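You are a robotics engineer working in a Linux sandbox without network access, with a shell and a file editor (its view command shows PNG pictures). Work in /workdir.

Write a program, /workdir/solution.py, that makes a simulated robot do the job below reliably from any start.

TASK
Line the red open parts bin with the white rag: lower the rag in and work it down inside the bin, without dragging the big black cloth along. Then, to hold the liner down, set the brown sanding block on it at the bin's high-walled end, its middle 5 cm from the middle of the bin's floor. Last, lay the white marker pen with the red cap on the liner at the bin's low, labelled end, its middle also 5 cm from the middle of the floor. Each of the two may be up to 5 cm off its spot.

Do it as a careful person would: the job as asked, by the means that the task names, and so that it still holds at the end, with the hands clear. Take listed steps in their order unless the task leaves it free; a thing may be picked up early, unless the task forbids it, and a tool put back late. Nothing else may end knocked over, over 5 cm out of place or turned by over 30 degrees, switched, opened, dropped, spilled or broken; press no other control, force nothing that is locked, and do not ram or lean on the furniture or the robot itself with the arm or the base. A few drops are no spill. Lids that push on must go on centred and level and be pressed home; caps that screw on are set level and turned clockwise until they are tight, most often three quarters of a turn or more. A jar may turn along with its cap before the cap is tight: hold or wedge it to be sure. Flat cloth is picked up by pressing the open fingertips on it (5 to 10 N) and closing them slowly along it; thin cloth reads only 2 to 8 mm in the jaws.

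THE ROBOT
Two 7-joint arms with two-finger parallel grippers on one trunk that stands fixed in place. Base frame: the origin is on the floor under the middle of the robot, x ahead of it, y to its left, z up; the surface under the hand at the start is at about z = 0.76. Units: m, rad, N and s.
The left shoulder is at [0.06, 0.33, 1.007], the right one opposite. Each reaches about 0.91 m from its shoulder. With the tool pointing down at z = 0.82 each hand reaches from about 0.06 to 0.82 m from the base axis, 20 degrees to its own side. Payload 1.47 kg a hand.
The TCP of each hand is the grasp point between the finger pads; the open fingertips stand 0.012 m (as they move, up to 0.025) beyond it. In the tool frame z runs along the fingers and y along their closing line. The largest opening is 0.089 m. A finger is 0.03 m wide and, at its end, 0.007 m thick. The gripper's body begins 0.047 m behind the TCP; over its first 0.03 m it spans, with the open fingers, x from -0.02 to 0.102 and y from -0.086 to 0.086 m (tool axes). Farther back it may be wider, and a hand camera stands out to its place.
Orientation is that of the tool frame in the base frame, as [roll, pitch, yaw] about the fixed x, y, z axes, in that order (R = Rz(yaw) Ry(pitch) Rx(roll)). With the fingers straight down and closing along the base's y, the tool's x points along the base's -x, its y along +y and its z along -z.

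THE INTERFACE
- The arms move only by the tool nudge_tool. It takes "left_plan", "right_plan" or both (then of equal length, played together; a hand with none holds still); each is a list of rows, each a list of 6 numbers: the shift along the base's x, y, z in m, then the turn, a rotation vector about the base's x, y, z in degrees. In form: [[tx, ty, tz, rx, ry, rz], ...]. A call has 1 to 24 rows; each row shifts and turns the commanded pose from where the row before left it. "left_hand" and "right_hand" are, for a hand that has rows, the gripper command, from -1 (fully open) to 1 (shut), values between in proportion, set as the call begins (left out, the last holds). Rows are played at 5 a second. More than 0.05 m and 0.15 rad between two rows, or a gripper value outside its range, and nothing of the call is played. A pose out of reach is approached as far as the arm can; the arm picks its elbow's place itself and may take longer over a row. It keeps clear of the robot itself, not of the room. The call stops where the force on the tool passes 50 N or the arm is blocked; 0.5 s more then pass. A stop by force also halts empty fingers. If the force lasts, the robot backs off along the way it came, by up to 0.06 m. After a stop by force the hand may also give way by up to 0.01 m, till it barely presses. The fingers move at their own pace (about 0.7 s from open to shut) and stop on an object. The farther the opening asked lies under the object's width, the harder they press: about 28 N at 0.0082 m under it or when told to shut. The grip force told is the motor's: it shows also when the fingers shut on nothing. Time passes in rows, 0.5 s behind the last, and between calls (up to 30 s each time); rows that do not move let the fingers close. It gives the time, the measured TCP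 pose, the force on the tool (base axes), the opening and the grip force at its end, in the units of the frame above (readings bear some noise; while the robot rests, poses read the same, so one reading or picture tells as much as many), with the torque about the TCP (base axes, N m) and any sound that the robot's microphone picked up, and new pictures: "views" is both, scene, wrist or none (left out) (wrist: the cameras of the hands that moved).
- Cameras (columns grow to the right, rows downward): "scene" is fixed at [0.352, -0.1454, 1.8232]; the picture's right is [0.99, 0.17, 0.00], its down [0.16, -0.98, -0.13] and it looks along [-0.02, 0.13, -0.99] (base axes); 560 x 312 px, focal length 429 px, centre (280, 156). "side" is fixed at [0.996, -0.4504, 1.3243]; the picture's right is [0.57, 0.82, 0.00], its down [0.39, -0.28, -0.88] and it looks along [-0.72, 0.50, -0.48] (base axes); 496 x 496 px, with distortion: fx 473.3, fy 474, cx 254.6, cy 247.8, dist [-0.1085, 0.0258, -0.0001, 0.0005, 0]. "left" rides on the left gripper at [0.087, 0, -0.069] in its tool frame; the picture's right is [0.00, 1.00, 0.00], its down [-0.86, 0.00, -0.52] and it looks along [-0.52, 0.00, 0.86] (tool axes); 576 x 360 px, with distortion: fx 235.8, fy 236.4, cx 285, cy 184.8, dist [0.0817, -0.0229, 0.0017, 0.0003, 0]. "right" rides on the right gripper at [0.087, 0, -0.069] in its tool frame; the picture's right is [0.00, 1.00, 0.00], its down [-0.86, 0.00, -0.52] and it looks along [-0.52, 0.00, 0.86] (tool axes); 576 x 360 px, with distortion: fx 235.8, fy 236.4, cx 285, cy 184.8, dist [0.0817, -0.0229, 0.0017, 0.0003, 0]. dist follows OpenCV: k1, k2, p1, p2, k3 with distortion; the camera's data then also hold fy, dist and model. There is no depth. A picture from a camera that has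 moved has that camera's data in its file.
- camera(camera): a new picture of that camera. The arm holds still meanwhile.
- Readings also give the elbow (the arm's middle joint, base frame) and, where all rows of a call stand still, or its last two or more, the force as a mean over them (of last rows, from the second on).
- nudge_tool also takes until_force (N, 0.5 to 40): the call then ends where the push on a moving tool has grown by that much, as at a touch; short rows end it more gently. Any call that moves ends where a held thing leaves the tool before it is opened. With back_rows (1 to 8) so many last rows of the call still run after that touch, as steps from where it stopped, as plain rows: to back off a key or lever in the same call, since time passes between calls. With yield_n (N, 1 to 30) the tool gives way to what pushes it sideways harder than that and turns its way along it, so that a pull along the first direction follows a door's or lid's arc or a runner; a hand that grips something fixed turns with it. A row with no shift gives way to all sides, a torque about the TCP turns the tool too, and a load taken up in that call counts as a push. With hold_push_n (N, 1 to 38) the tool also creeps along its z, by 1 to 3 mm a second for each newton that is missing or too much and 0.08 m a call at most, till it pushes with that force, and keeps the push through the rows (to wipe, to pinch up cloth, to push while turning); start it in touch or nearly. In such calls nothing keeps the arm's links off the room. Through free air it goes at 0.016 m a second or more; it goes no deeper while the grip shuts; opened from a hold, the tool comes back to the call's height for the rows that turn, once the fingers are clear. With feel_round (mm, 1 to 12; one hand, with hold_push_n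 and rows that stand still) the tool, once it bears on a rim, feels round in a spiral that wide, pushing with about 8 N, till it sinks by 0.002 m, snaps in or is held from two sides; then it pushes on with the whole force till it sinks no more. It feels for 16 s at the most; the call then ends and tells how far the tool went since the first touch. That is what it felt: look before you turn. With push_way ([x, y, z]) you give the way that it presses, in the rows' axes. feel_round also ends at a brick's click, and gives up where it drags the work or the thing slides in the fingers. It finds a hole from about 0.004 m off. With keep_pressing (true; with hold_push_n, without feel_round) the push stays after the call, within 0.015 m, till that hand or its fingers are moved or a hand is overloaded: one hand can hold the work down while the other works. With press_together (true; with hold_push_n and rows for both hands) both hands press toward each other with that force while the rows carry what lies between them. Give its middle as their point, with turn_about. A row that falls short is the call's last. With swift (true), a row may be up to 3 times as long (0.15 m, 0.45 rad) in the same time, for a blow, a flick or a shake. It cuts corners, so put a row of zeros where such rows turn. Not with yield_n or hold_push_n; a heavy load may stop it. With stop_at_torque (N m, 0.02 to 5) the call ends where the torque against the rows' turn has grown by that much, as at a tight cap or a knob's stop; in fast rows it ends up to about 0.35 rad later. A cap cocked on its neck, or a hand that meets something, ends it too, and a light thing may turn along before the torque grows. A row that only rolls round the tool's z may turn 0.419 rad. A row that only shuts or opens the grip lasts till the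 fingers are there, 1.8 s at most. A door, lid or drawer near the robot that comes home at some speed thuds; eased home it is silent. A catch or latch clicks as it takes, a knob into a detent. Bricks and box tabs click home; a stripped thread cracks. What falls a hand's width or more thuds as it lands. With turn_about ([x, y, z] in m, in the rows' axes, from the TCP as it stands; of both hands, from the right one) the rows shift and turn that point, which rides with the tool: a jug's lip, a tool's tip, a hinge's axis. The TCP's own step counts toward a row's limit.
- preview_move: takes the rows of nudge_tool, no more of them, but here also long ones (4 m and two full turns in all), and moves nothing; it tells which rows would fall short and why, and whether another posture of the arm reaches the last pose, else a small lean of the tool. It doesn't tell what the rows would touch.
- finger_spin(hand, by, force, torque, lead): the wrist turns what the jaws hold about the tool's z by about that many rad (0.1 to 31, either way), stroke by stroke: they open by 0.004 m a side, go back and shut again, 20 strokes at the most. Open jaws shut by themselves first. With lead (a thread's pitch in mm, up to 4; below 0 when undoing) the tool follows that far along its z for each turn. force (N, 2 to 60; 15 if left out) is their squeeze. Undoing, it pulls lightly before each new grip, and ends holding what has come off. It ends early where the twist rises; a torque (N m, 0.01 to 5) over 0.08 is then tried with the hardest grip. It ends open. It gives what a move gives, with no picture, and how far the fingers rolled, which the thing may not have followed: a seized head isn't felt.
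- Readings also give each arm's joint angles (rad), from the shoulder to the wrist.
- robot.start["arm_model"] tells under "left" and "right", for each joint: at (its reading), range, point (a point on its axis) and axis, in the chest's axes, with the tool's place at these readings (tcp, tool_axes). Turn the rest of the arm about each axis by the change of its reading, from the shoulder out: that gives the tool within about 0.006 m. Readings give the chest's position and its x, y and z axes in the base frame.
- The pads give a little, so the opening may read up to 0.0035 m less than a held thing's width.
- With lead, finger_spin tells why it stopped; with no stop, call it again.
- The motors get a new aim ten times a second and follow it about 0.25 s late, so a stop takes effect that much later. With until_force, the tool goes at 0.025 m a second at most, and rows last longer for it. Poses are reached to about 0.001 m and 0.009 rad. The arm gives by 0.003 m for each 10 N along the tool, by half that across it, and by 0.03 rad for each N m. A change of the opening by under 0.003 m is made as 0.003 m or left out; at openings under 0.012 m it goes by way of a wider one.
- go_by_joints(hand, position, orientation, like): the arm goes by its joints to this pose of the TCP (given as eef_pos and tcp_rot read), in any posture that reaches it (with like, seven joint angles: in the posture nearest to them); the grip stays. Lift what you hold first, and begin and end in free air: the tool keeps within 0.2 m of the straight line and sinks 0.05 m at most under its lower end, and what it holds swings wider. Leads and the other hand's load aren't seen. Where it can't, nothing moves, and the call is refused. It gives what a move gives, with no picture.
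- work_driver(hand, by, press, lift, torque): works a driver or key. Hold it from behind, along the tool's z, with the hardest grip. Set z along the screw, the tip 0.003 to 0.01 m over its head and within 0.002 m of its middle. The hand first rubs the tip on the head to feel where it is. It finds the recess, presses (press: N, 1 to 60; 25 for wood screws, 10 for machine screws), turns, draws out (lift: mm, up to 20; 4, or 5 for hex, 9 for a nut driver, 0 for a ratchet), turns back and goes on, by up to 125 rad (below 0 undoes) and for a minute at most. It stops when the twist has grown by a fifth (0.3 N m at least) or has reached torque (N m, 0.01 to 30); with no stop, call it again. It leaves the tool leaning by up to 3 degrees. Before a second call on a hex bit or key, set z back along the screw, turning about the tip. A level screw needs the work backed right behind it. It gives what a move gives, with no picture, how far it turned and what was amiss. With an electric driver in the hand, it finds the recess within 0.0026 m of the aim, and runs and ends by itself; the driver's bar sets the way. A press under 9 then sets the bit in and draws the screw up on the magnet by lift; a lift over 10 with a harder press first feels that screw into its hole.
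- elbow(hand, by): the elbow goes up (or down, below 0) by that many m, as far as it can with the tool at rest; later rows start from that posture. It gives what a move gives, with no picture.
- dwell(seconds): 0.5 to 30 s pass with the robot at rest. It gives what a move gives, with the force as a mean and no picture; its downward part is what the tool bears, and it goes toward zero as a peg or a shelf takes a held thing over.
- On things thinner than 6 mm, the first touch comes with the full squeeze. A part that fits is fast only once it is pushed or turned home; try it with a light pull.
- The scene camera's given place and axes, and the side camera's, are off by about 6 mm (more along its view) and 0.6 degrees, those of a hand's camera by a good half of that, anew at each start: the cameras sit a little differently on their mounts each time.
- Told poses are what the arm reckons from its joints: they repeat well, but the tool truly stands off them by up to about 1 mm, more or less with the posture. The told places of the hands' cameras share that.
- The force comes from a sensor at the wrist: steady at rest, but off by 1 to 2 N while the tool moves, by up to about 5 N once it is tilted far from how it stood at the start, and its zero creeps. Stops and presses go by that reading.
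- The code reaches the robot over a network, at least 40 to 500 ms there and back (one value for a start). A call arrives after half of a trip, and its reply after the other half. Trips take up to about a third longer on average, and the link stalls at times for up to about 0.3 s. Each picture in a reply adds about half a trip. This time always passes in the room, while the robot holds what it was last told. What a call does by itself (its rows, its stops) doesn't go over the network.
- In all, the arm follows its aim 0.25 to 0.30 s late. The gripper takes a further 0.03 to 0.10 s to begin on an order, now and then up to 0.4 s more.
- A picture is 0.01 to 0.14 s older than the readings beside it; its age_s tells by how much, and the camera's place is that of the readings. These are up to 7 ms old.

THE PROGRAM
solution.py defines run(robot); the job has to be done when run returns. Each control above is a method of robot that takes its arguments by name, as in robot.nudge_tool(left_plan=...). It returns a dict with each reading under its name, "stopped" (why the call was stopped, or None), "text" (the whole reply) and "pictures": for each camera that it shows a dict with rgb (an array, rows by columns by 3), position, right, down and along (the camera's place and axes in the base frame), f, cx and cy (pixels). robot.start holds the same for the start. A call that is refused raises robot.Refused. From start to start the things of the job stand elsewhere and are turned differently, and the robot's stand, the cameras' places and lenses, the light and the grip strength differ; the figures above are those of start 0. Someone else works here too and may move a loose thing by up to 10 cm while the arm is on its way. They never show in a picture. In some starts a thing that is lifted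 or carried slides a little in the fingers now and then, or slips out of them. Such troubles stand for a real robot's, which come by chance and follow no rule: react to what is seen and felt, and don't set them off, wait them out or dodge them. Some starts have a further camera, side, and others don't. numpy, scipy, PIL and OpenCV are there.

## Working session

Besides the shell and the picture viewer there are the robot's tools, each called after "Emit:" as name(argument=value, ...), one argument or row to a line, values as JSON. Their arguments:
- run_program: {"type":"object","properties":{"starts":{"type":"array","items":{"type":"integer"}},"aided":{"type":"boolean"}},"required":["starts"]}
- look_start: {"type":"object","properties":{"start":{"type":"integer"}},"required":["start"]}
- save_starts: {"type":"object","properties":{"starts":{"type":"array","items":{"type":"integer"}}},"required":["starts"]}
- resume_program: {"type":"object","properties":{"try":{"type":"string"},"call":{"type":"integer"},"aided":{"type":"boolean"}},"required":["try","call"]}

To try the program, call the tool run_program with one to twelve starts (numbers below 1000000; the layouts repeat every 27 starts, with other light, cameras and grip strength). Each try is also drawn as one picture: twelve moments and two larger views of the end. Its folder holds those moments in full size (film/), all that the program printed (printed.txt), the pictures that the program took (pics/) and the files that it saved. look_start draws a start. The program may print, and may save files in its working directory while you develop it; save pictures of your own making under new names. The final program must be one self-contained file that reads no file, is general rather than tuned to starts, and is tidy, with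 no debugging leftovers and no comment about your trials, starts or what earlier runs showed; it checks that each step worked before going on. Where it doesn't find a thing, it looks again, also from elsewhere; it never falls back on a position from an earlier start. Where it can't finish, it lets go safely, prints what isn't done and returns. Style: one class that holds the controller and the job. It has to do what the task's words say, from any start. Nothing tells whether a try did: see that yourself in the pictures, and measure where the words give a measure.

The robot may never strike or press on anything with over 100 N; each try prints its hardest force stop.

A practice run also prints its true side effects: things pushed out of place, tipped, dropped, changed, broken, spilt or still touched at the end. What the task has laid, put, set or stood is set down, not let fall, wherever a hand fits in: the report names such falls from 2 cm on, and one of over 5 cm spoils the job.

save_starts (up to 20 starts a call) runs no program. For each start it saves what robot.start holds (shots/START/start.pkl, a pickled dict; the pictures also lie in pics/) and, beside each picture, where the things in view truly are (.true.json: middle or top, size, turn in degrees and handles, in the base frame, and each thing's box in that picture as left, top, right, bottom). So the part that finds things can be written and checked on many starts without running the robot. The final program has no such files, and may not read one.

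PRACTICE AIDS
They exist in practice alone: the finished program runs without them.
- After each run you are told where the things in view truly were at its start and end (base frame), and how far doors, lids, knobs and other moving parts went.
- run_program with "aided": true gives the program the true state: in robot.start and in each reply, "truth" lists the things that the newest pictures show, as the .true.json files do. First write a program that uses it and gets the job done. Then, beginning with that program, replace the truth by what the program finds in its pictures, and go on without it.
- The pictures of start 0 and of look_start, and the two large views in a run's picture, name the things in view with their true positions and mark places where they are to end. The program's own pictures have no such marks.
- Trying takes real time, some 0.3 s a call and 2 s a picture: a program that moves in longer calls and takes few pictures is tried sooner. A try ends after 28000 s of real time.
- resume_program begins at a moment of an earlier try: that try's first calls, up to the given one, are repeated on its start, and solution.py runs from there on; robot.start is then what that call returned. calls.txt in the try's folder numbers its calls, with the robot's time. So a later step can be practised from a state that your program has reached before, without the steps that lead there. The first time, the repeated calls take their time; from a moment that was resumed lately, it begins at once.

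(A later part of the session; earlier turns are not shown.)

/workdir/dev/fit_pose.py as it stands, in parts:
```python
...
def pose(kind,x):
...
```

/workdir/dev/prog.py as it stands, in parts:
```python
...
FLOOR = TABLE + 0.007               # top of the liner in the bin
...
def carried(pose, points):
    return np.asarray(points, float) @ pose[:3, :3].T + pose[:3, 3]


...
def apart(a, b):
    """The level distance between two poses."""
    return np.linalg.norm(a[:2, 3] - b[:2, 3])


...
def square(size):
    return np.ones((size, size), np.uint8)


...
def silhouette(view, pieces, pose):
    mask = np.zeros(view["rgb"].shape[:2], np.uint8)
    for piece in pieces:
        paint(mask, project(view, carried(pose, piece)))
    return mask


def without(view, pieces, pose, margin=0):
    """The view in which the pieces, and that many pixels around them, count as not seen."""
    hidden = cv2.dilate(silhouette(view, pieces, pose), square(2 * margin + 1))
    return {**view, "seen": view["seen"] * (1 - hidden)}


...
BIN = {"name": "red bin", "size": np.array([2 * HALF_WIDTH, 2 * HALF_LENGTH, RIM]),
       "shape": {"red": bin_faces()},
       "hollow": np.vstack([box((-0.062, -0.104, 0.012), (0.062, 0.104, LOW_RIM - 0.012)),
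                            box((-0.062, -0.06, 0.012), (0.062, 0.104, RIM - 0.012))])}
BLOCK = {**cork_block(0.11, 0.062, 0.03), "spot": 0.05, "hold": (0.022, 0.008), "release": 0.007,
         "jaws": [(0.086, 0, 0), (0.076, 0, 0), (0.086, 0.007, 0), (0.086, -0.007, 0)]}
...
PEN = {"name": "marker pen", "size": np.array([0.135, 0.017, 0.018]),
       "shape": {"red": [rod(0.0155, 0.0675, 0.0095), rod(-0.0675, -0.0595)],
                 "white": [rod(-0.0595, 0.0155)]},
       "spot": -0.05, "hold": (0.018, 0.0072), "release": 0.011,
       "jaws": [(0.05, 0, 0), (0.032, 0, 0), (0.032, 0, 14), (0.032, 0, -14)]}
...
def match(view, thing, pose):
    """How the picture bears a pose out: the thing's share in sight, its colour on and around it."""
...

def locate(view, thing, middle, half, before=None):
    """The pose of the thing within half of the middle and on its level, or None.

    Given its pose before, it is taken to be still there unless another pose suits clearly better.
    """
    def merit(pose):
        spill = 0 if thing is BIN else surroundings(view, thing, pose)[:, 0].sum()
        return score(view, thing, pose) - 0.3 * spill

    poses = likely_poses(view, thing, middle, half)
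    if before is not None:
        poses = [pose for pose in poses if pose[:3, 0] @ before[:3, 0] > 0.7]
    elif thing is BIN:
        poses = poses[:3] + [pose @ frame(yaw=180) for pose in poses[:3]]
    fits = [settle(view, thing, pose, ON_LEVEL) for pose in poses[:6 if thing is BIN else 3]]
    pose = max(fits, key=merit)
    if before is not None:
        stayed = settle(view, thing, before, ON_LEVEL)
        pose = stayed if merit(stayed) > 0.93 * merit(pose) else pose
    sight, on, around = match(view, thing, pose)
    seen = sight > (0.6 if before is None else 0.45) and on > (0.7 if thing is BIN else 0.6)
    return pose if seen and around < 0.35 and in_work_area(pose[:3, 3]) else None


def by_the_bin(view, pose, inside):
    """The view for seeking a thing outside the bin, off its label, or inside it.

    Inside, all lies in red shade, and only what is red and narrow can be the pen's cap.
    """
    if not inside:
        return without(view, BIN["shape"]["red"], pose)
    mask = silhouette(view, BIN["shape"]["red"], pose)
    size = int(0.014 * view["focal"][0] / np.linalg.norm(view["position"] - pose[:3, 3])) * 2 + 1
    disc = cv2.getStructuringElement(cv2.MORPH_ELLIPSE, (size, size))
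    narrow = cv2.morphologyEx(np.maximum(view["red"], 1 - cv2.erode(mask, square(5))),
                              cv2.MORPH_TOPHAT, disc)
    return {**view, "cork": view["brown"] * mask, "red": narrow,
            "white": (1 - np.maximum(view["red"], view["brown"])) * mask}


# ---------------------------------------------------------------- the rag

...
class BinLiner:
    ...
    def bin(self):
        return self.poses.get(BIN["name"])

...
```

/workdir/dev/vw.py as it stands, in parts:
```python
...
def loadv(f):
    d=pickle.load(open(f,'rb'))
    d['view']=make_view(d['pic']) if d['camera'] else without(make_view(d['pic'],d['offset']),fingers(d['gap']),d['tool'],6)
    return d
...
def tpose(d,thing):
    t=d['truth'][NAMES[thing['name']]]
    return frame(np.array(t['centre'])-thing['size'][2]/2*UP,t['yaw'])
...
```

View /workdir/dev/m.png

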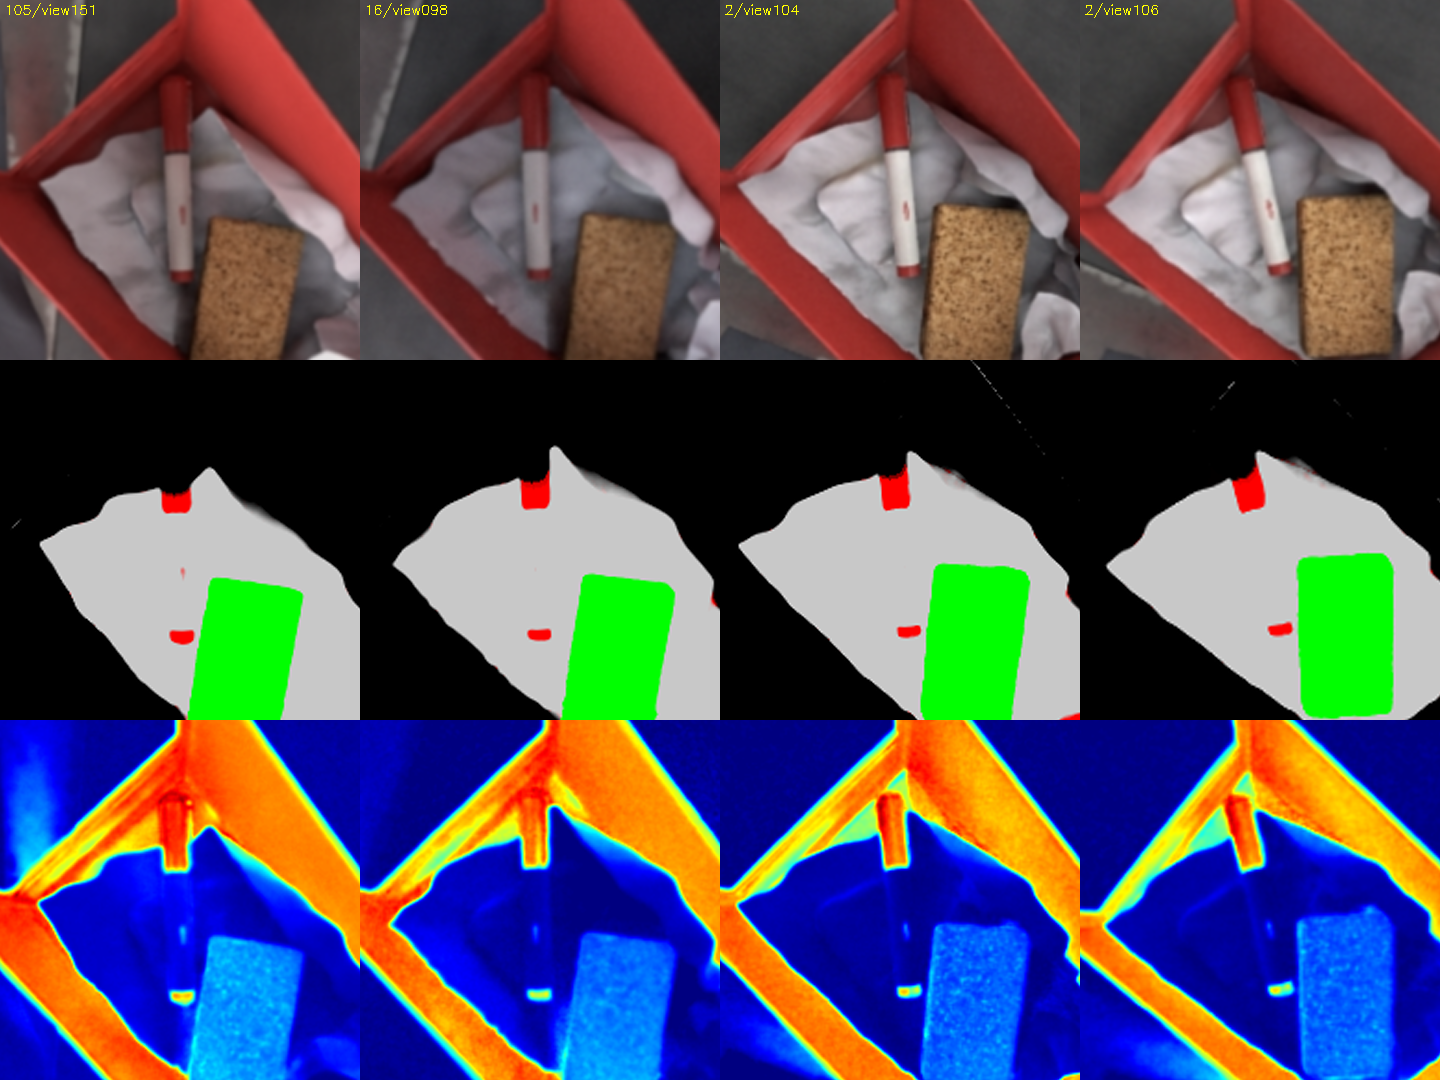

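```bash
cd /workdir; python3 - <<'E'
p='dev/prog.py'; s=open(p).read()
old=s[s.index('def by_the_bin'):s.index('# ---------------------------------------------------------------- the rag')]
new='''def by_the_bin(view, pose, inside):
    """The view for seeking a thing outside the bin, off its label, or inside it.

    Inside, all lies in red shade, and where red is broad, a pen's cap can't be told from the bin.
    """
    if not inside:
        return without(view, BIN["shape"]["red"], pose)
    mask = cv2.erode(silhouette(view, BIN["shape"]["red"], pose), square(5))
    size = int(0.014 * view["focal"][0] / np.linalg.norm(view["position"] - pose[:3, 3])) * 2 + 1
    disc = cv2.getStructuringElement(cv2.MORPH_ELLIPSE, (size, size))
    broad = cv2.morphologyEx(np.maximum(view["red"], 1 - mask), cv2.MORPH_OPEN, disc)
    return {**view, "seen": view["seen"] * (1 - broad), "cork": view["brown"],
            "white": 1 - np.maximum(view["red"], view["brown"])}


'''
s=s.replace(old,new)
s=s.replace("def locate(view, thing, middle, half, before=None):","def locate(view, thing, middle, half, before=None, least_sight=0.5):")
s=s.replace("seen = sight > (0.6 if before is None else 0.45) and on >","seen = sight > least_sight and on >")
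open(p,'w').write(s)
E
cat > dev/t_in.py <<'E'
# finder for block / pen inside the bin on pickled views
import sys; sys.path.insert(0,'/workdir/dev')
from vw import *
for f in sorted(sum([glob.glob(f'/workdir/runs/{g}/view*.pkl') for g in sys.argv[1:]],[])):
    d=loadv(f); v=d['view']; B=d['bin']
    if B is None or d['gap']<.08 or match(v,BIN,B)[0]<.6: continue
    w=by_the_bin(v,B,True); out=''
    for th in (BLOCK,PEN):
        T=tpose(d,th); inside=(np.abs(carried(np.linalg.inv(B),T[:3,3])[:2])<(.075,.117)).all() and T[2,3]<.83
        P=locate(w,th,(*B[:2,3],FLOOR),.15,None,0.0)
        if P is None:
            if inside: out+=f" | {th['name'][:4]} MISSED {np.round(match(w,th,T),2)}"
        elif not inside or apart(P,T)>.012: out+=f" | {th['name'][:4]} FALSE {inside} {apart(P,T)*1000:.0f} {np.round(match(w,th,P),2)}"
        elif th is PEN or match(w,th,P)[0]<.8: out+=f" | {th['name'][:4]} ok {apart(P,T)*1000:.0f} {np.round(match(w,th,P),2)}"
    if out: print(f[14:],d['camera'] or 'hand',out,flush=True)
E
(python3 dev/t_in.py '025*' > /tmp/a.txt 2>&1 &  python3 dev/t_in.py '02[0-4]*' '017*' > /tmp/b.txt 2>&1; wait); cat /tmp/a.txt /tmp/b.txt | cut -c1-150
```

```text
025_start1/view011.pkl hand  | mark FALSE False 246 [0.03 0.8  0.14]
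025_start1/view012.pkl hand  | mark FALSE False 250 [0.05 0.61 0.2 ]
025_start101/view091.pkl hand  | sand ok 8 [0.43 0.92 0.  ] | mark FALSE False 352 [0.3  0.62 0.02]
025_start101/view107.pkl hand  | mark ok 1 [0.91 0.8  0.03]
025_start103/view050.pkl hand  | mark FALSE False 315 [0.7  0.61 0.1 ]
025_start103/view095.pkl scene  | sand MISSED [1.   0.33 0.02]
025_start103/view104.pkl hand  | sand FALSE True 73 [0.26 0.73 0.2 ]
025_start103/view115.pkl hand  | sand ok 2 [0.46 0.82 0.01]
025_start103/view131.pkl hand  | mark ok 1 [0.99 0.8  0.01]
025_start104/view087.pkl hand  | sand ok 2 [0.23 0.94 0.03]
025_start104/view103.pkl hand  | mark ok 2 [0.89 0.69 0.01]
025_start105/view073.pkl scene  | sand FALSE True 20 [0.83 0.77 0.01]
025_start105/view151.pkl hand  | mark MISSED [0.67 0.57 0.04]
025_start105/view153.pkl hand  | mark ok 3 [0.67 0.62 0.02]
025_start11/view013.pkl scene  | mark FALSE False 187 [0.01 0.76 0.  ]
025_start11/view014.pkl side  | mark FALSE False 302 [0.3  0.75 0.31]
025_start11/view017.pkl hand  | mark FALSE False 321 [0.   0.68 0.32]
025_start16/view010.pkl hand  | mark FALSE False 413 [0.08 0.64 0.07]
025_start16/view011.pkl hand  | mark FALSE False 390 [0.03 0.82 0.19]
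025_start16/view073.pkl scene  | sand FALSE True 18 [0.84 0.87 0.  ] | mark FALSE False 224 [0.55 0.66 0.17]
025_start16/view082.pkl hand  | sand ok 2 [0.32 0.98 0.02]
025_start16/view098.pkl hand  | mark MISSED [0.68 0.51 0.03]
025_start16/view100.pkl hand  | mark ok 5 [0.68 0.62 0.03]
025_start18/view013.pkl scene  | mark FALSE False 305 [0.29 0.74 0.11]
025_start18/view068.pkl scene  | sand FALSE True 22 [0.72 0.84 0.  ] | mark FALSE False 297 [0.95 0.63 0.02]
025_start18/view077.pkl hand  | sand MISSED [0.   0.61 0.  ]
025_start18/view093.pkl hand  | mark ok 2 [0.79 0.72 0.01]
025_start2/view018.pkl hand  | mark FALSE False 370 [0.12 0.78 0.11]
025_start2/view049.pkl hand  | mark FALSE False 332 [0.73 0.62 0.15]
025_start2/view057.pkl hand  | mark FALSE False 336 [0.58 0.61 0.2 ]
025_start2/view058.pkl hand  | mark FALSE False 340 [0.54 0.64 0.18]
025_start2/view087.pkl hand  | sand ok 3 [0.71 0.87 0.01]
025_start2/view104.pkl hand  | mark ok 2 [0.69 0.69 0.01]
025_start2/view106.pkl hand  | mark ok 1 [0.69 0.7  0.01]
025_start26/view013.pkl hand  | mark FALSE False 204 [0.04 0.65 0.19]
025_start26/view118.pkl scene  | sand FALSE True 18 [0.78 0.92 0.01]
025_start26/view121.pkl hand  | sand ok 2 [0.55 0.97 0.01]
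025_start26/view137.pkl hand  | mark ok 1 [0.72 0.78 0.01]
025_start8/view087.pkl hand  | mark FALSE False 317 [0.55 0.66 0.17]
025_start8/view090.pkl hand  | sand FALSE True 31 [0.45 0.9  0.01]
025_start8/view107.pkl hand  | mark ok 3 [0.93 0.76 0.01]
017_start1/view011.pkl hand  | mark FALSE False 378 [0.06 0.69 0.24]
017_start1/view030.pkl hand  | sand ok 5 [0.54 0.98 0.18]
017_start1/view031.pkl hand  | sand ok 5 [0.54 0.98 0.16]
017_start1/view032.pkl scene  | sand FALSE True 19 [0.55 0.97 0.04]
017_start1/view035.pkl hand  | sand ok 3 [0.72 0.99 0.29]
017_start1/view038.pkl hand  | sand ok 3 [0.73 0.98 0.2 ]
017_start1/view039.pkl hand  | sand ok 3 [0.68 0.98 0.2 ]
017_start1/view041.pkl hand  | sand FALSE True 26 [0.28 0.98 0.18]
017_start1/view089.pkl hand  | sand ok 4 [0.49 0.99 0.02] | mark MISSED [0.31 0.09 0.04]
017_start1/view091.pkl hand  | sand ok 2 [0.65 0.99 0.03] | mark MISSED [0.34 0.11 0.12]
017_start10/view030.pkl hand  | sand ok 3 [0.71 0.99 0.21]
017_start10/view031.pkl hand  | sand ok 3 [0.69 1.   0.24]
017_start10/view032.pkl scene  | sand ok 2 [0.44 0.96 0.18] | mark FALSE False 297 [0.17 0.7  0.03]
017_start10/view035.pkl hand  | sand ok 3 [0.51 0.99 0.23]
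017_start10/view038.pkl hand  | sand MISSED [0.56 0.99 0.92]
017_start10/view039.pkl hand  | sand ok 3 [0.6  0.99 0.31]
017_start10/view057.pkl hand  | sand ok 4 [0.47 0.99 0.27] | mark MISSED [0.24 0.05 0.03]
017_start10/view059.pkl hand  | sand ok 4 [0.47 0.99 0.13] | mark MISSED [0.24 0.02 0.03]
017_start11/view010.pkl hand  | mark FALSE False 51 [0.05 0.64 0.27]
017_start11/view030.pkl hand  | sand ok 2 [0.6  0.99 0.19]
017_start11/view031.pkl hand  | sand ok 2 [0.55 0.99 0.11] | mark FALSE False 174 [0.01 0.64 0.01]
017_start11/view032.pkl scene  | sand ok 3 [0.69 0.99 0.03] | mark FALSE False 204 [0.09 0.73 0.05]
017_start11/view035.pkl hand  | sand ok 4 [0.74 0.99 0.1 ]
017_start11/view038.pkl hand  | sand ok 1 [0.7  0.99 0.12]
017_start11/view039.pkl hand  | sand ok 2 [0.7  0.99 0.09]
017_start11/view041.pkl hand  | sand ok 4 [0.47 0.99 0.1 ]
017_start11/view057.pkl hand  | sand ok 4 [0.52 0.98 0.01] | mark MISSED [0.26 0.06 0.14]
017_start11/view059.pkl hand  | sand ok 2 [0.62 0.98 0.  ] | mark MISSED [0.26 0.07 0.16]
017_start12/view007.pkl hand  | mark FALSE False 89 [0.02 0.76 0.22]
017_start12/view030.pkl hand  | sand ok 2 [0.73 0.98 0.23]
017_start12/view031.pkl hand  | sand ok 2 [0.72 0.98 0.23]
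017_start12/view034.pkl hand  | sand ok 2 [0.65 0.97 0.19] | mark FALSE False 197 [0.02 0.7  0.23]
017_start12/view037.pkl hand  | sand ok 4 [0.53 0.97 0.15] | mark FALSE False 236 [0.02 0.6  0.02]
017_start12/view038.pkl hand  | sand ok 2 [0.53 0.98 0.17] | mark FALSE False 241 [0.03 0.65 0.02]
017_start12/view040.pkl hand  | sand ok 10 [0.23 0.92 0.25]
017_start12/view055.pkl hand  | sand ok 4 [0.58 0.98 0.02] | mark MISSED [0.33 0.07 0.18]
017_start12/view057.pkl hand  | sand ok 2 [0.66 0.97 0.02] | mark MISSED [0.34 0.07 0.17]
017_start13/view030.pkl hand  | sand ok 2 [0.66 0.99 0.08]
017_start13/view031.pkl hand  | sand ok 2 [0.65 0.99 0.07]
017_start13/view032.pkl scene  | sand ok 3 [0.53 0.96 0.06]
017_start13/view035.pkl hand  | sand ok 4 [0.78 0.99 0.31]
017_start13/view038.pkl hand  | sand ok 3 [0.74 0.99 0.24]
017_start13/view039.pkl hand  | sand ok 3 [0.72 0.99 0.21]
017_start13/view068.pkl hand  | sand ok 3 [0.64 0.99 0.03] | mark MISSED [0.39 0.06 0.03]
017_start13/view070.pkl hand  | sand ok 3 [0.63 0.99 0.1 ] | mark MISSED [0.37 0.07 0.04]
017_start14/view030.pkl hand  | sand ok 3 [0.64 0.98 0.16] | mark FALSE False 335 [0.02 0.68 0.01]
017_start14/view031.pkl hand  | sand ok 3 [0.67 0.98 0.2 ]
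017_start14/view034.pkl scene  | sand ok 10 [0.58 0.97 0.1 ]
017_start14/view037.pkl hand  | sand ok 3 [0.71 0.99 0.21]
017_start14/view040.pkl hand  | sand ok 2 [0.68 0.99 0.15]
017_start14/view041.pkl hand  | sand ok 2 [0.69 0.99 0.17]
017_start14/view059.pkl hand  | sand ok 3 [0.53 0.98 0.02] | mark MISSED [0.3  0.05 0.17]
017_start14/view061.pkl hand  | sand ok 3 [0.63 0.98 0.02] | mark MISSED [0.31 0.09 0.18]
017_start15/view041.pkl hand  | sand ok 4 [0.52 0.98 0.06]
017_start15/view042.pkl hand  | sand ok 4 [0.52 0.99 0.09]
017_start15/view043.pkl scene  | sand ok 11 [0.65 0.96 0.05]
017_start15/view046.pkl hand  | sand MISSED [0.59 1.   0.95]
017_start15/view049.pkl hand  | sand MISSED [0.61 1.   0.9 ]
017_start15/view050.pkl hand  | sand MISSED [0.8  0.99 0.65]
017_start15/view052.pkl hand  | sand ok 6 [0.67 0.99 0.02]
017_start15/view067.pkl hand  | sand ok 3 [0.58 0.99 0.01] | mark MISSED [0.46 0.41 0.15]
017_start15/view069.pkl hand  | sand ok 2 [0.6  0.99 0.26] | mark MISSED [0.37 0.34 0.11]
017_start3/view030.pkl hand  | sand ok 4 [0.66 0.96 0.14]
017_start3/view031.pkl hand  | sand ok 4 [0.65 0.96 0.16]
017_start3/view034.pkl hand  | sand ok 4 [0.68 0.98 0.25]
017_start3/view037.pkl hand  | sand ok 4 [0.63 0.97 0.19]
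017_start3/view038.pkl hand  | sand ok 4 [0.63 0.98 0.21]
017_start3/view040.pkl hand  | sand FALSE True 24 [0.24 0.89 0.23]
017_start3/view055.pkl hand  | sand ok 6 [0.52 0.98 0.02] | mark MISSED [0.27 0.07 0.07]
017_start3/view057.pkl hand  | sand ok 5 [0.51 0.98 0.23] | mark MISSED [0.26 0.05 0.03]
017_start4/view042.pkl hand  | sand ok 2 [0.66 0.99 0.14] | mark FALSE False 245 [0.04 0.66 0.04]
017_start4/view043.pkl hand  | sand ok 2 [0.68 0.99 0.14] | mark FALSE False 244 [0.04 0.67 0.04]
017_start4/view044.pkl scene  | sand FALSE True 23 [0.64 0.98 0.22]
017_start4/view047.pkl hand  | sand ok 7 [0.62 0.99 0.22]
017_start4/view050.pkl hand  | sand ok 9 [0.54 0.98 0.18]
017_start4/view051.pkl hand  | sand ok 3 [0.62 0.99 0.22]
017_start4/view068.pkl hand  | sand ok 5 [0.55 0.99 0.05] | mark MISSED [0.45 0.21 0.26]
017_start4/view070.pkl hand  | sand ok 5 [0.56 0.99 0.01] | mark MISSED [0.37 0.19 0.21]
017_start5/view010.pkl hand  | mark FALSE False 128 [0.03 0.63 0.24]
017_start5/view031.pkl hand  | sand ok 3 [0.6  0.99 0.19]
017_start5/view032.pkl hand  | sand ok 3 [0.58 0.99 0.25]
017_start5/view033.pkl scene  | sand FALSE True 13 [0.67 0.96 0.04]
017_start5/view036.pkl hand  | sand ok 0 [0.58 1.   0.2 ]
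017_start5/view039.pkl hand  | sand MISSED [0.68 0.99 0.95]
017_start5/view040.pkl hand  | sand ok 2 [0.59 1.   0.25]
017_start5/view042.pkl hand  | sand FALSE True 21 [ 0.34  0.99 -0.  ]
017_start5/view051.pkl hand  | sand ok 3 [0.36 0.99 0.15]
017_start5/view053.pkl hand  | sand FALSE True 37 [0.17 0.98 0.14]
017_start5/view073.pkl hand  | sand ok 2 [0.48 1.   0.13] | mark MISSED [0.23 0.09 0.07]
017_start5/view075.pkl hand  | sand ok 1 [0.57 1.   0.22] | mark MISSED [0.23 0.08 0.05]
017_start7/view039.pkl hand  | sand ok 4 [0.48 0.97 0.08]
017_start7/view040.pkl hand  | sand ok 3 [0.48 0.96 0.03]
017_start7/view043.pkl hand  | sand ok 4 [0.73 0.99 0.22]
017_start7/view046.pkl hand  | sand ok 1 [0.69 0.98 0.14]
017_start7/view047.pkl hand  | sand ok 3 [0.69 0.98 0.13]
017_start7/view049.pkl hand  | sand FALSE True 20 [0.22 0.98 0.01]
017_start7/view064.pkl hand  | sand ok 3 [0.58 0.98 0.03] | mark MISSED [0.27 0.06 0.03]
017_start7/view066.pkl hand  | sand ok 3 [0.6  0.98 0.15] | mark MISSED [0.28 0.06 0.03]
017_start8/view077.pkl hand  | sand ok 6 [0.65 0.99 0.15]
017_start8/view078.pkl hand  | sand ok 6 [0.66 0.99 0.11] | mark FALSE False 173 [0.02 0.62 0.24]
017_start8/view079.pkl scene  | sand FALSE True 97 [0.37 0.74 0.17]
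017_start8/view081.pkl hand  | sand ok 4 [0.58 0.99 0.12]
017_start8/view082.pkl side  | sand MISSED [0. 0. 0.]
017_start8/view085.pkl hand  | sand ok 10 [0.59 0.99 0.06]
017_start8/view088.pkl hand  | sand ok 8 [0.54 0.99 0.08]
017_start8/view089.pkl hand  | sand ok 5 [0.55 0.99 0.09]
017_start8/view091.pkl hand  | sand ok 7 [0.31 0.99 0.06]
017_start8/view106.pkl hand  | sand ok 5 [0.55 0.98 0.02] | mark MISSED [0.29 0.11 0.1 ]
017_start8/view107.pkl hand  | sand ok 5 [0.51 0.98 0.02] | mark MISSED [0.29 0.14 0.09]
017_start8/view108.pkl scene  | sand FALSE True 16 [0.69 0.98 0.11] | mark MISSED [0.36 0.28 0.16]
017_start8/view109.pkl side  | sand MISSED [0. 0. 0.] | mark MISSED [0. 0. 0.]
017_start8/view111.pkl hand  | sand ok 6 [0.61 0.99 0.04] | mark MISSED [0.25 0.07 0.27]
017_start8/view113.pkl hand  | sand FALSE True 12 [0.24 0.96 0.02] | mark MISSED [0.09 0.33 0.12]
017_start8/view122.pkl hand  | sand FALSE True 74 [0.3  0.98 0.18] | mark MISSED [0.05 0.09 0.06]
017_start8/view124.pkl hand  | sand ok 10 [0.54 0.99 0.02] | mark MISSED [0.59 0.27 0.19]
017_start8/view127.pkl hand  | sand ok 8 [0.45 0.98 0.03] | mark MISSED [0.21 0.42 0.18]
017_start8/view129.pkl hand  | sand ok 2 [0.69 0.99 0.1 ] | mark MISSED [0.26 0.07 0.1 ]
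020_start10/view013.pkl scene  | mark FALSE False 153 [0.07 0.65 0.19]
020_start10/view028.pkl hand  | sand ok 1 [0.77 0.99 0.26]
020_start11/view028.pkl hand  | sand MISSED [0.29 0.9  0.48]
020_start11/view029.pkl hand  | sand MISSED [0.29 0.88 0.39]
020_start11/view030.pkl scene  | sand FALSE True 25 [0.43 0.9  0.06] | mark FALSE False 288 [0.26 0.79 0.16]
020_start11/view033.pkl hand  | sand ok 3 [0.38 0.92 0.34] | mark FALSE False 179 [0.2  0.7  0.08]
020_start11/view036.pkl hand  | sand MISSED [0.32 0.88 0.52]
020_start11/view037.pkl hand  | sand MISSED [0.35 0.87 0.37] | mark FALSE False 171 [0.2  0.66 0.16]
020_start3/view042.pkl hand  | sand ok 4 [0.64 0.95 0.14]
021_start10/view013.pkl scene  | mark FALSE False 195 [0.09 0.72 0.23]
021_start12/view042.pkl hand  | mark FALSE False 118 [0.03 0.67 0.17]
021_start14/view007.pkl hand  | mark FALSE False 262 [0.   0.63 0.31]
```

```bash
cd /workdir; for r in runs/01[6-9]* runs/02*; do [ -f $r/log.txt ] && echo "$(basename $r) none=$(grep -c 'best [0-9]* None' $r/log.txt) left=$(grep -c 'held thing left' $r/log.txt) $(tail -1 $r/printed.txt | cut -c1-90)"; done | grep -v 'none=0 left=0 The marker pen is set'
```

```text
016_start2 none=0 left=0 Stopped, as the red bin is nowhere to be seen. Not done: lining the bin, setting the block
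016_start20 none=0 left=0 Stopped, as the marker pen is nowhere to be seen. Not done: laying the pen on the liner.
016_start6 none=0 left=0 Stopped, as the red bin is nowhere to be seen. Not done: lining the bin, setting the block
016_start9 none=0 left=0 Stopped, as the marker pen is nowhere to be seen. Not done: laying the pen on the liner.
017_start1 none=0 left=3 The marker pen is set down on its spot.
017_start8 none=0 left=5 Stopped, as the marker pen is nowhere to be seen. Not done: laying the pen on the liner.
018_start1 none=0 left=3 
018_start8 none=0 left=0 
019_start1 none=0 left=12 
019_start10 none=0 left=0 
019_start2 none=0 left=2 
019_start3 none=0 left=0 
019_start8 none=0 left=8 
020_start10 none=1 left=0 RuntimeError: there is no room to take hold of the sanding block
020_start11 none=20 left=1 RuntimeError: the sanding block won't stay on its spot
020_start12 none=0 left=0 leave
020_start3 none=0 left=0 The sanding block is set down on its spot.
021_start10 none=9691 left=0 away+back
021_start12 none=0 left=0 lowlift
021_start14 none=0 left=0 4cm
021_start3 none=0 left=0 same
023_start104 none=0 left=0 138.2 gap 0.0016 [0.258 0.002 1.194] [-101.   -0.    0.] [[-0.021, -0.005, 0.128], [-0.01,
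024_start104 none=0 left=0 129.3 gap 0.0016 28.0 [ 0.653 -0.093  0.95 ] [-79.  10.  10.] [[-0.027, -0.044, 0.115], [-
025_start1 none=0 left=0 Stopped, as the rag won't come into the bin. Not done: lining the bin, setting the block o
025_start103 none=0 left=2 The marker pen is set down on its spot.
025_start11 none=0 left=0 Stopped, as the rag won't come into the bin. Not done: lining the bin, setting the block o
025_start25 none=0 left=0 Stopped, as the rag won't come into the bin. Not done: lining the bin, setting the block o
```

```bash
cd /workdir; grep -n -B6 -A3 'best [0-9]* None' runs/021_start10/log.txt | head -60 | cut -c1-170; echo; for r in 017_start1 017_start8 019_start2 020_start11 025_start103; do echo $r; grep -A2 'held thing left' runs/$r/log.txt | grep -v '^--' | grep -v '^  #' | cut -c1-130; done | head -60
```

```text
115-#86 t=192.1/333 l n=2 left_=0.35 [0.437, 0.054, 0.913] F [-0.2, 0.3, -0.5] gap 0.0288 J7 1.6 
116-  truth marker pen [0.429, 0.051, 0.891] -149.0 -> [0.427, 0.067, 0.768] -162.0 54
117-#87 t=193.5/335 l n=3 [0.437, 0.055, 0.95] F [-0.4, 0.4, -0.5] gap 0.0288 J7 1.6 
118-#88 t=195.2/337 l n=4 left_=-1.00 [0.373, 0.017, 1.016] F [-0.1, 0.2, -0.4] gap 0.0888 J7 1.7 
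119-  #89 see red bin [ 0.448 -0.095  0.76 ] err [-4.3  5.2 -0.5] -1.4 tilt 0 [0.82 0.96 0.05]
120-  #89 see marker pen [0.425 0.067 0.76 ] err [-2.4 -0.   1. ] 0.2 tilt 54 [1.   0.8  0.01]
121:  best 0 None
122-  press [0.425 0.067 0.778] [0.018 0.03  0.   ]
123-  best 8 0.0022 [-102.   20.    0.] tw -66
124-#90 t=201.4/348 l n=21 left_=0.91 [0.423, 0.06, 0.949] F [-0.1, 0.4, -0.2] gap 0.0045 J7 -0.9 
--
126-#92 t=210.7/361 l n=8 hold_=3.00 [0.441, 0.091, 0.802] F [-0.1, 0.2, -0.2] gap 0.0036 J7 -1.0 
127-  truth marker pen [0.427, 0.067, 0.768] -162.0 -> [0.439, 0.044, 0.77] -162.0 108
128-#93 t=213.2/365 l n=9 [0.441, 0.091, 0.95] F [-0.3, 0.4, -0.2] gap 0.0036 J7 -1.0 
129-#94 t=214.8/368 l n=3 left_=-1.00 [0.442, 0.129, 1.015] F [-0.2, 0.3, -0.1] gap 0.0888 J7 -1.1 
130-  #95 see red bin None
131-  #95 see marker pen [0.438 0.044 0.76 ] err [-0.9  0.1 -1. ] -0.4 tilt 108 [0.94 0.81 0.01]
132:  best 0 None
133-  press [0.438 0.044 0.778] [0.035 0.061 0.   ]
134:  best 0 None
135-#96 t=217.4/373 l n=3 left_=-1.00 [0.466, 0.103, 1.015] F [-0.3, 0.3, -0.1] gap 0.0888 J7 -1.2 
136-  #97 see red bin None
137-  #97 see marker pen [0.438 0.043 0.76 ] err [-1.3 -0.6 -1. ] -0.5 tilt 108 [0.9  0.76 0.01]
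138:  best 0 None
139-  press [0.438 0.043 0.778] [0.035 0.061 0.   ]
140:  best 0 None
141-#98 t=219.9/379 l n=3 left_=-1.00 [0.473, 0.097, 1.016] F [-0.2, 0.2, -0.2] gap 0.0888 J7 -1.4 
142-  #99 see red bin None
143-  #99 see marker pen [0.438 0.043 0.76 ] err [-0.9 -0.6 -1. ] 0.1 tilt 108 [0.89 0.78 0.01]
144:  best 0 None
145-  press [0.438 0.043 0.778] [0.035 0.061 0.   ]
146:  best 0 None
147-#100 t=222.8/383 l n=3 left_=-1.00 [0.481, 0.092, 1.014] F [0.2, 0.6, -0.1] gap 0.0888 J7 -1.5 
148-  #101 see red bin [ 0.449 -0.102  0.76 ] err [-2.7 -2.2 -0.5] -0.8 tilt 0 [0.62 0.99 0.1 ]
149-  #101 see marker pen [0.438 0.044 0.76 ] err [-0.7 -0.4 -1. ] -0.2 tilt 108 [0.95 0.82 0.02]
150:  best 0 None
151-  press [0.438 0.044 0.778] [0.025 0.043 0.   ]
152:  best 0 None
153-#102 t=225.9/389 l n=2 left_=-1.00 [0.487, 0.086, 1.015] F [-0.1, 0.3, -0.3] gap 0.0888 J7 -1.6 
154-  #103 see red bin [ 0.45 -0.1   0.76] err [-2.3 -0.2 -0.5] -0.8 tilt 0 [0.69 0.99 0.09]
155-  #103 see marker pen [0.437 0.043 0.76 ] err [-1.6 -0.9 -1. ] -0.8 tilt 108 [0.95 0.81 0.01]
156:  best 0 None
157-  press [0.437 0.043 0.778] [0.035 0.061 0.   ]
158:  best 0 None
159-#104 t=228.6/394 l n=2 left_=-1.00 [0.491, 0.079, 1.016] F [-0.2, 0.2, -0.3] gap 0.0888 J7 -1.7 
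160-  #105 see red bin [ 0.449 -0.102  0.76 ] err [-2.7 -2.2 -0.5] -0.8 tilt 0 [0.73 0.99 0.1 ]
161-  #105 see marker pen [0.437 0.043 0.76 ] err [-2.4 -1.2 -1. ] -0.3 tilt 108 [0.95 0.82 0.02]
162:  best 0 None
163-  press [0.437 0.043 0.778] [0.025 0.043 0.   ]
164:  best 0 None
165-#106 t=231.7/400 l n=2 left_=-1.00 [0.495, 0.072, 1.016] F [-0.1, 0.3, -0.3] gap 0.0888 J7 -1.8 
166-  #107 see red bin [ 0.45 -0.1   0.76] err [-2.3 -0.2 -0.5] -0.8 tilt 0 [0.79 0.99 0.09]
167-  #107 see marker pen [0.437 0.043 0.76 ] err [-1.7 -0.8 -1. ] -0.4 tilt 108 [0.94 0.82 0.01]
168:  best 0 None
169-  press [0.437 0.043 0.778] [0.   0.05 0.  ]
170:  best 0 None
171-#108 t=234.0/405 l n=2 left_=-1.00 [0.498, 0.065, 1.015] F [0.0, 0.4, -0.3] gap 0.0888 J7 -1.9 
172-  #109 see red bin [ 0.449 -0.101  0.76 ] err [-2.5 -1.2 -0.5] -0.8 tilt 0 [0.85 0.99 0.09]
173-  #109 see marker pen [0.438 0.043 0.76 ] err [-1.4 -0.8 -1. ] -0.7 tilt 108 [0.95 0.82 0.02]
174:  best 0 None

017_start1
#48 t=115.7/207 l n=9 [0.31, 0.169, 0.917] F [0.0, -0.3, 0.5] gap 0.0 J7 0.4 STOP row 7 (left hand): the held thing left the tool;
#49 t=117.7/211 l n=2 left_=-0.12 [0.31, 0.169, 0.918] F [0.1, -0.3, 0.4] gap 0.0499 J7 0.4 
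#50 t=119.5/213 l n=3 [0.31, 0.169, 0.95] F [0.0, -0.3, 0.1] gap 0.0499 J7 0.4 
#59 t=137.6/241 l n=9 [0.316, 0.163, 0.897] F [0.2, -0.1, -0.1] gap 0.0 J7 0.5 STOP row 6 (left hand): the held thing left the too
  truth marker pen [0.306, 0.17, 0.769] 153.0 -> [0.305, 0.16, 0.77] 150.0 54
#60 t=139.2/244 l n=2 left_=-0.12 [0.316, 0.163, 0.897] F [0.1, -0.2, -0.1] gap 0.0499 J7 0.5 
#70 t=158.8/275 l n=9 [0.315, 0.154, 0.867] F [0.0, -0.2, 0.1] gap 0.0 J7 0.5 STOP row 4 (left hand): the held thing left the tool
#71 t=160.5/278 l n=2 left_=-0.12 [0.315, 0.153, 0.867] F [0.1, -0.1, 0.1] gap 0.0499 J7 0.5 
#72 t=162.8/282 l n=6 [0.315, 0.154, 0.95] F [0.1, -0.1, 0.1] gap 0.0499 J7 0.4 
017_start8
#22 t=45.7/89 r n=9 [0.344, -0.365, 0.897] F [-0.5, 0.1, -0.4] gap 0.0 J7 -0.5 STOP row 6 (right hand): the held thing left the to
#23 t=47.4/92 r n=2 right=-0.93 [0.343, -0.365, 0.897] F [-0.1, -0.1, 0.0] gap 0.086 J7 -0.5 
#24 t=49.1/95 r n=4 [0.344, -0.364, 0.95] F [-0.2, 0.1, -0.1] gap 0.086 J7 -0.5 
#33 t=66.2/129 r n=9 [0.342, -0.369, 0.945] F [-0.3, -0.1, 0.1] gap 0.0 J7 -0.5 STOP row 8 (right hand): the held thing left the t
  truth sanding block [0.326, -0.382, 0.775] 42.0 -> [0.381, -0.375, 0.775] 90.0 0
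#34 t=68.0/131 r n=2 right=-0.93 [0.342, -0.368, 0.945] F [-0.3, 0.2, 0.3] gap 0.0855 J7 -0.5 
#46 t=91.2/175 r n=16 [0.352, -0.257, 0.95] F [0.0, 0.5, -0.2] gap 0.0 J7 -1.2 STOP row 4 (right hand): the held thing left the to
  truth sanding block [0.383, -0.375, 0.933] 90.0 -> [0.37, -0.324, 0.775] 99.0 0
#47 t=92.9/178 r n=4 right=-1.00 [0.367, -0.339, 1.016] F [-0.2, 0.3, 0.0] gap 0.0887 J7 -1.3 
#57 t=110.9/210 r n=9 [0.368, -0.305, 0.95] F [-0.3, 0.4, 0.1] gap 0.0 J7 -1.2 STOP row 9 (right hand): the held thing left the to
  truth sanding block [0.371, -0.324, 0.775] 98.0 -> [0.217, -0.304, 0.775] 140.0 180
#58 t=112.7/213 r n=2 right=-0.93 [0.368, -0.305, 0.95] F [-0.2, 0.3, 0.0] gap 0.086 J7 -1.2 
#103 t=218.6/418 l n=22 until=3.50 [0.29, -0.069, 0.816] F [0.5, 0.1, 0.1] gap 0.0 J7 0.6 STOP row 18 (left hand): the held thing 
  truth marker pen [0.254, 0.206, 0.769] 175.0 -> [0.28, -0.061, 0.773] -44.0 145
#104 t=221.1/422 l n=8 [0.29, -0.068, 0.95] F [0.5, 0.0, 0.7] gap 0.0 J7 0.5 
019_start2
#56 t=115.9/203 r n=6 [0.469, -0.191, 0.95] F [0.5, 0.0, -0.6] gap 0.0 J7 -0.2 STOP row 6 (right hand): the held thing left the to
  truth sanding block [0.576, -0.189, 0.935] 8.0 -> [0.456, -0.198, 0.791] 48.0 90
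  REL A sanding block DROP-down
#238 t=476.1/886 l n=9 [0.446, 0.28, 0.95] F [0.8, -0.9, -0.2] gap 0.0 J7 -0.8 STOP row 9 (left hand): the held thing left the too
  truth marker pen [0.445, 0.286, 0.769] -91.0 -> [0.451, 0.294, 0.775] -93.0 39
#239 t=477.6/889 l n=2 left_=-0.12 [0.446, 0.28, 0.95] F [0.6, -0.9, -0.1] gap 0.0496 J7 -0.8 
020_start11
#23 t=48.2/81 r n=11 [0.412, 0.092, 0.95] F [-0.3, 0.1, 0.4] gap 0.0209 J7 0.1 STOP row 11 (right hand): the held thing left the t
  truth sanding block [0.554, -0.233, 0.904] 22.0 -> [0.373, 0.148, 0.802] 91.0 89
#24 t=51.6/85 r n=10 until=3.50 [0.413, 0.091, 0.879] F [-0.1, -0.2, 0.1] gap 0.0 J7 0.1 
025_start103
#70 t=186.3/1577 r n=15 [0.378, -0.223, 0.98] F [0.5, 0.4, -0.2] gap 0.0 J7 -1.2 STOP row 6 (right hand): the held thing left the 
  truth sanding block [0.393, -0.383, 0.967] 67.0 -> [0.381, -0.299, 0.775] 78.0 0
#71 t=188.1/1580 r n=4 right=-1.00 [0.371, -0.303, 1.015] F [0.2, 0.7, -0.8] gap 0.0888 J7 -1.3 
#111 t=279.7/1833 l n=11 [0.295, 0.17, 0.904] F [-0.4, 0.1, 0.1] gap 0.0 J7 0.7 STOP row 7 (left hand): the held thing left the to
  truth marker pen [0.289, 0.169, 0.769] -9.0 -> [0.295, 0.195, 0.768] -6.0 175
#112 t=281.3/1835 l n=2 left_=-0.12 [0.296, 0.17, 0.905] F [-0.2, 0.0, -0.2] gap 0.0504 J7 0.7 
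```

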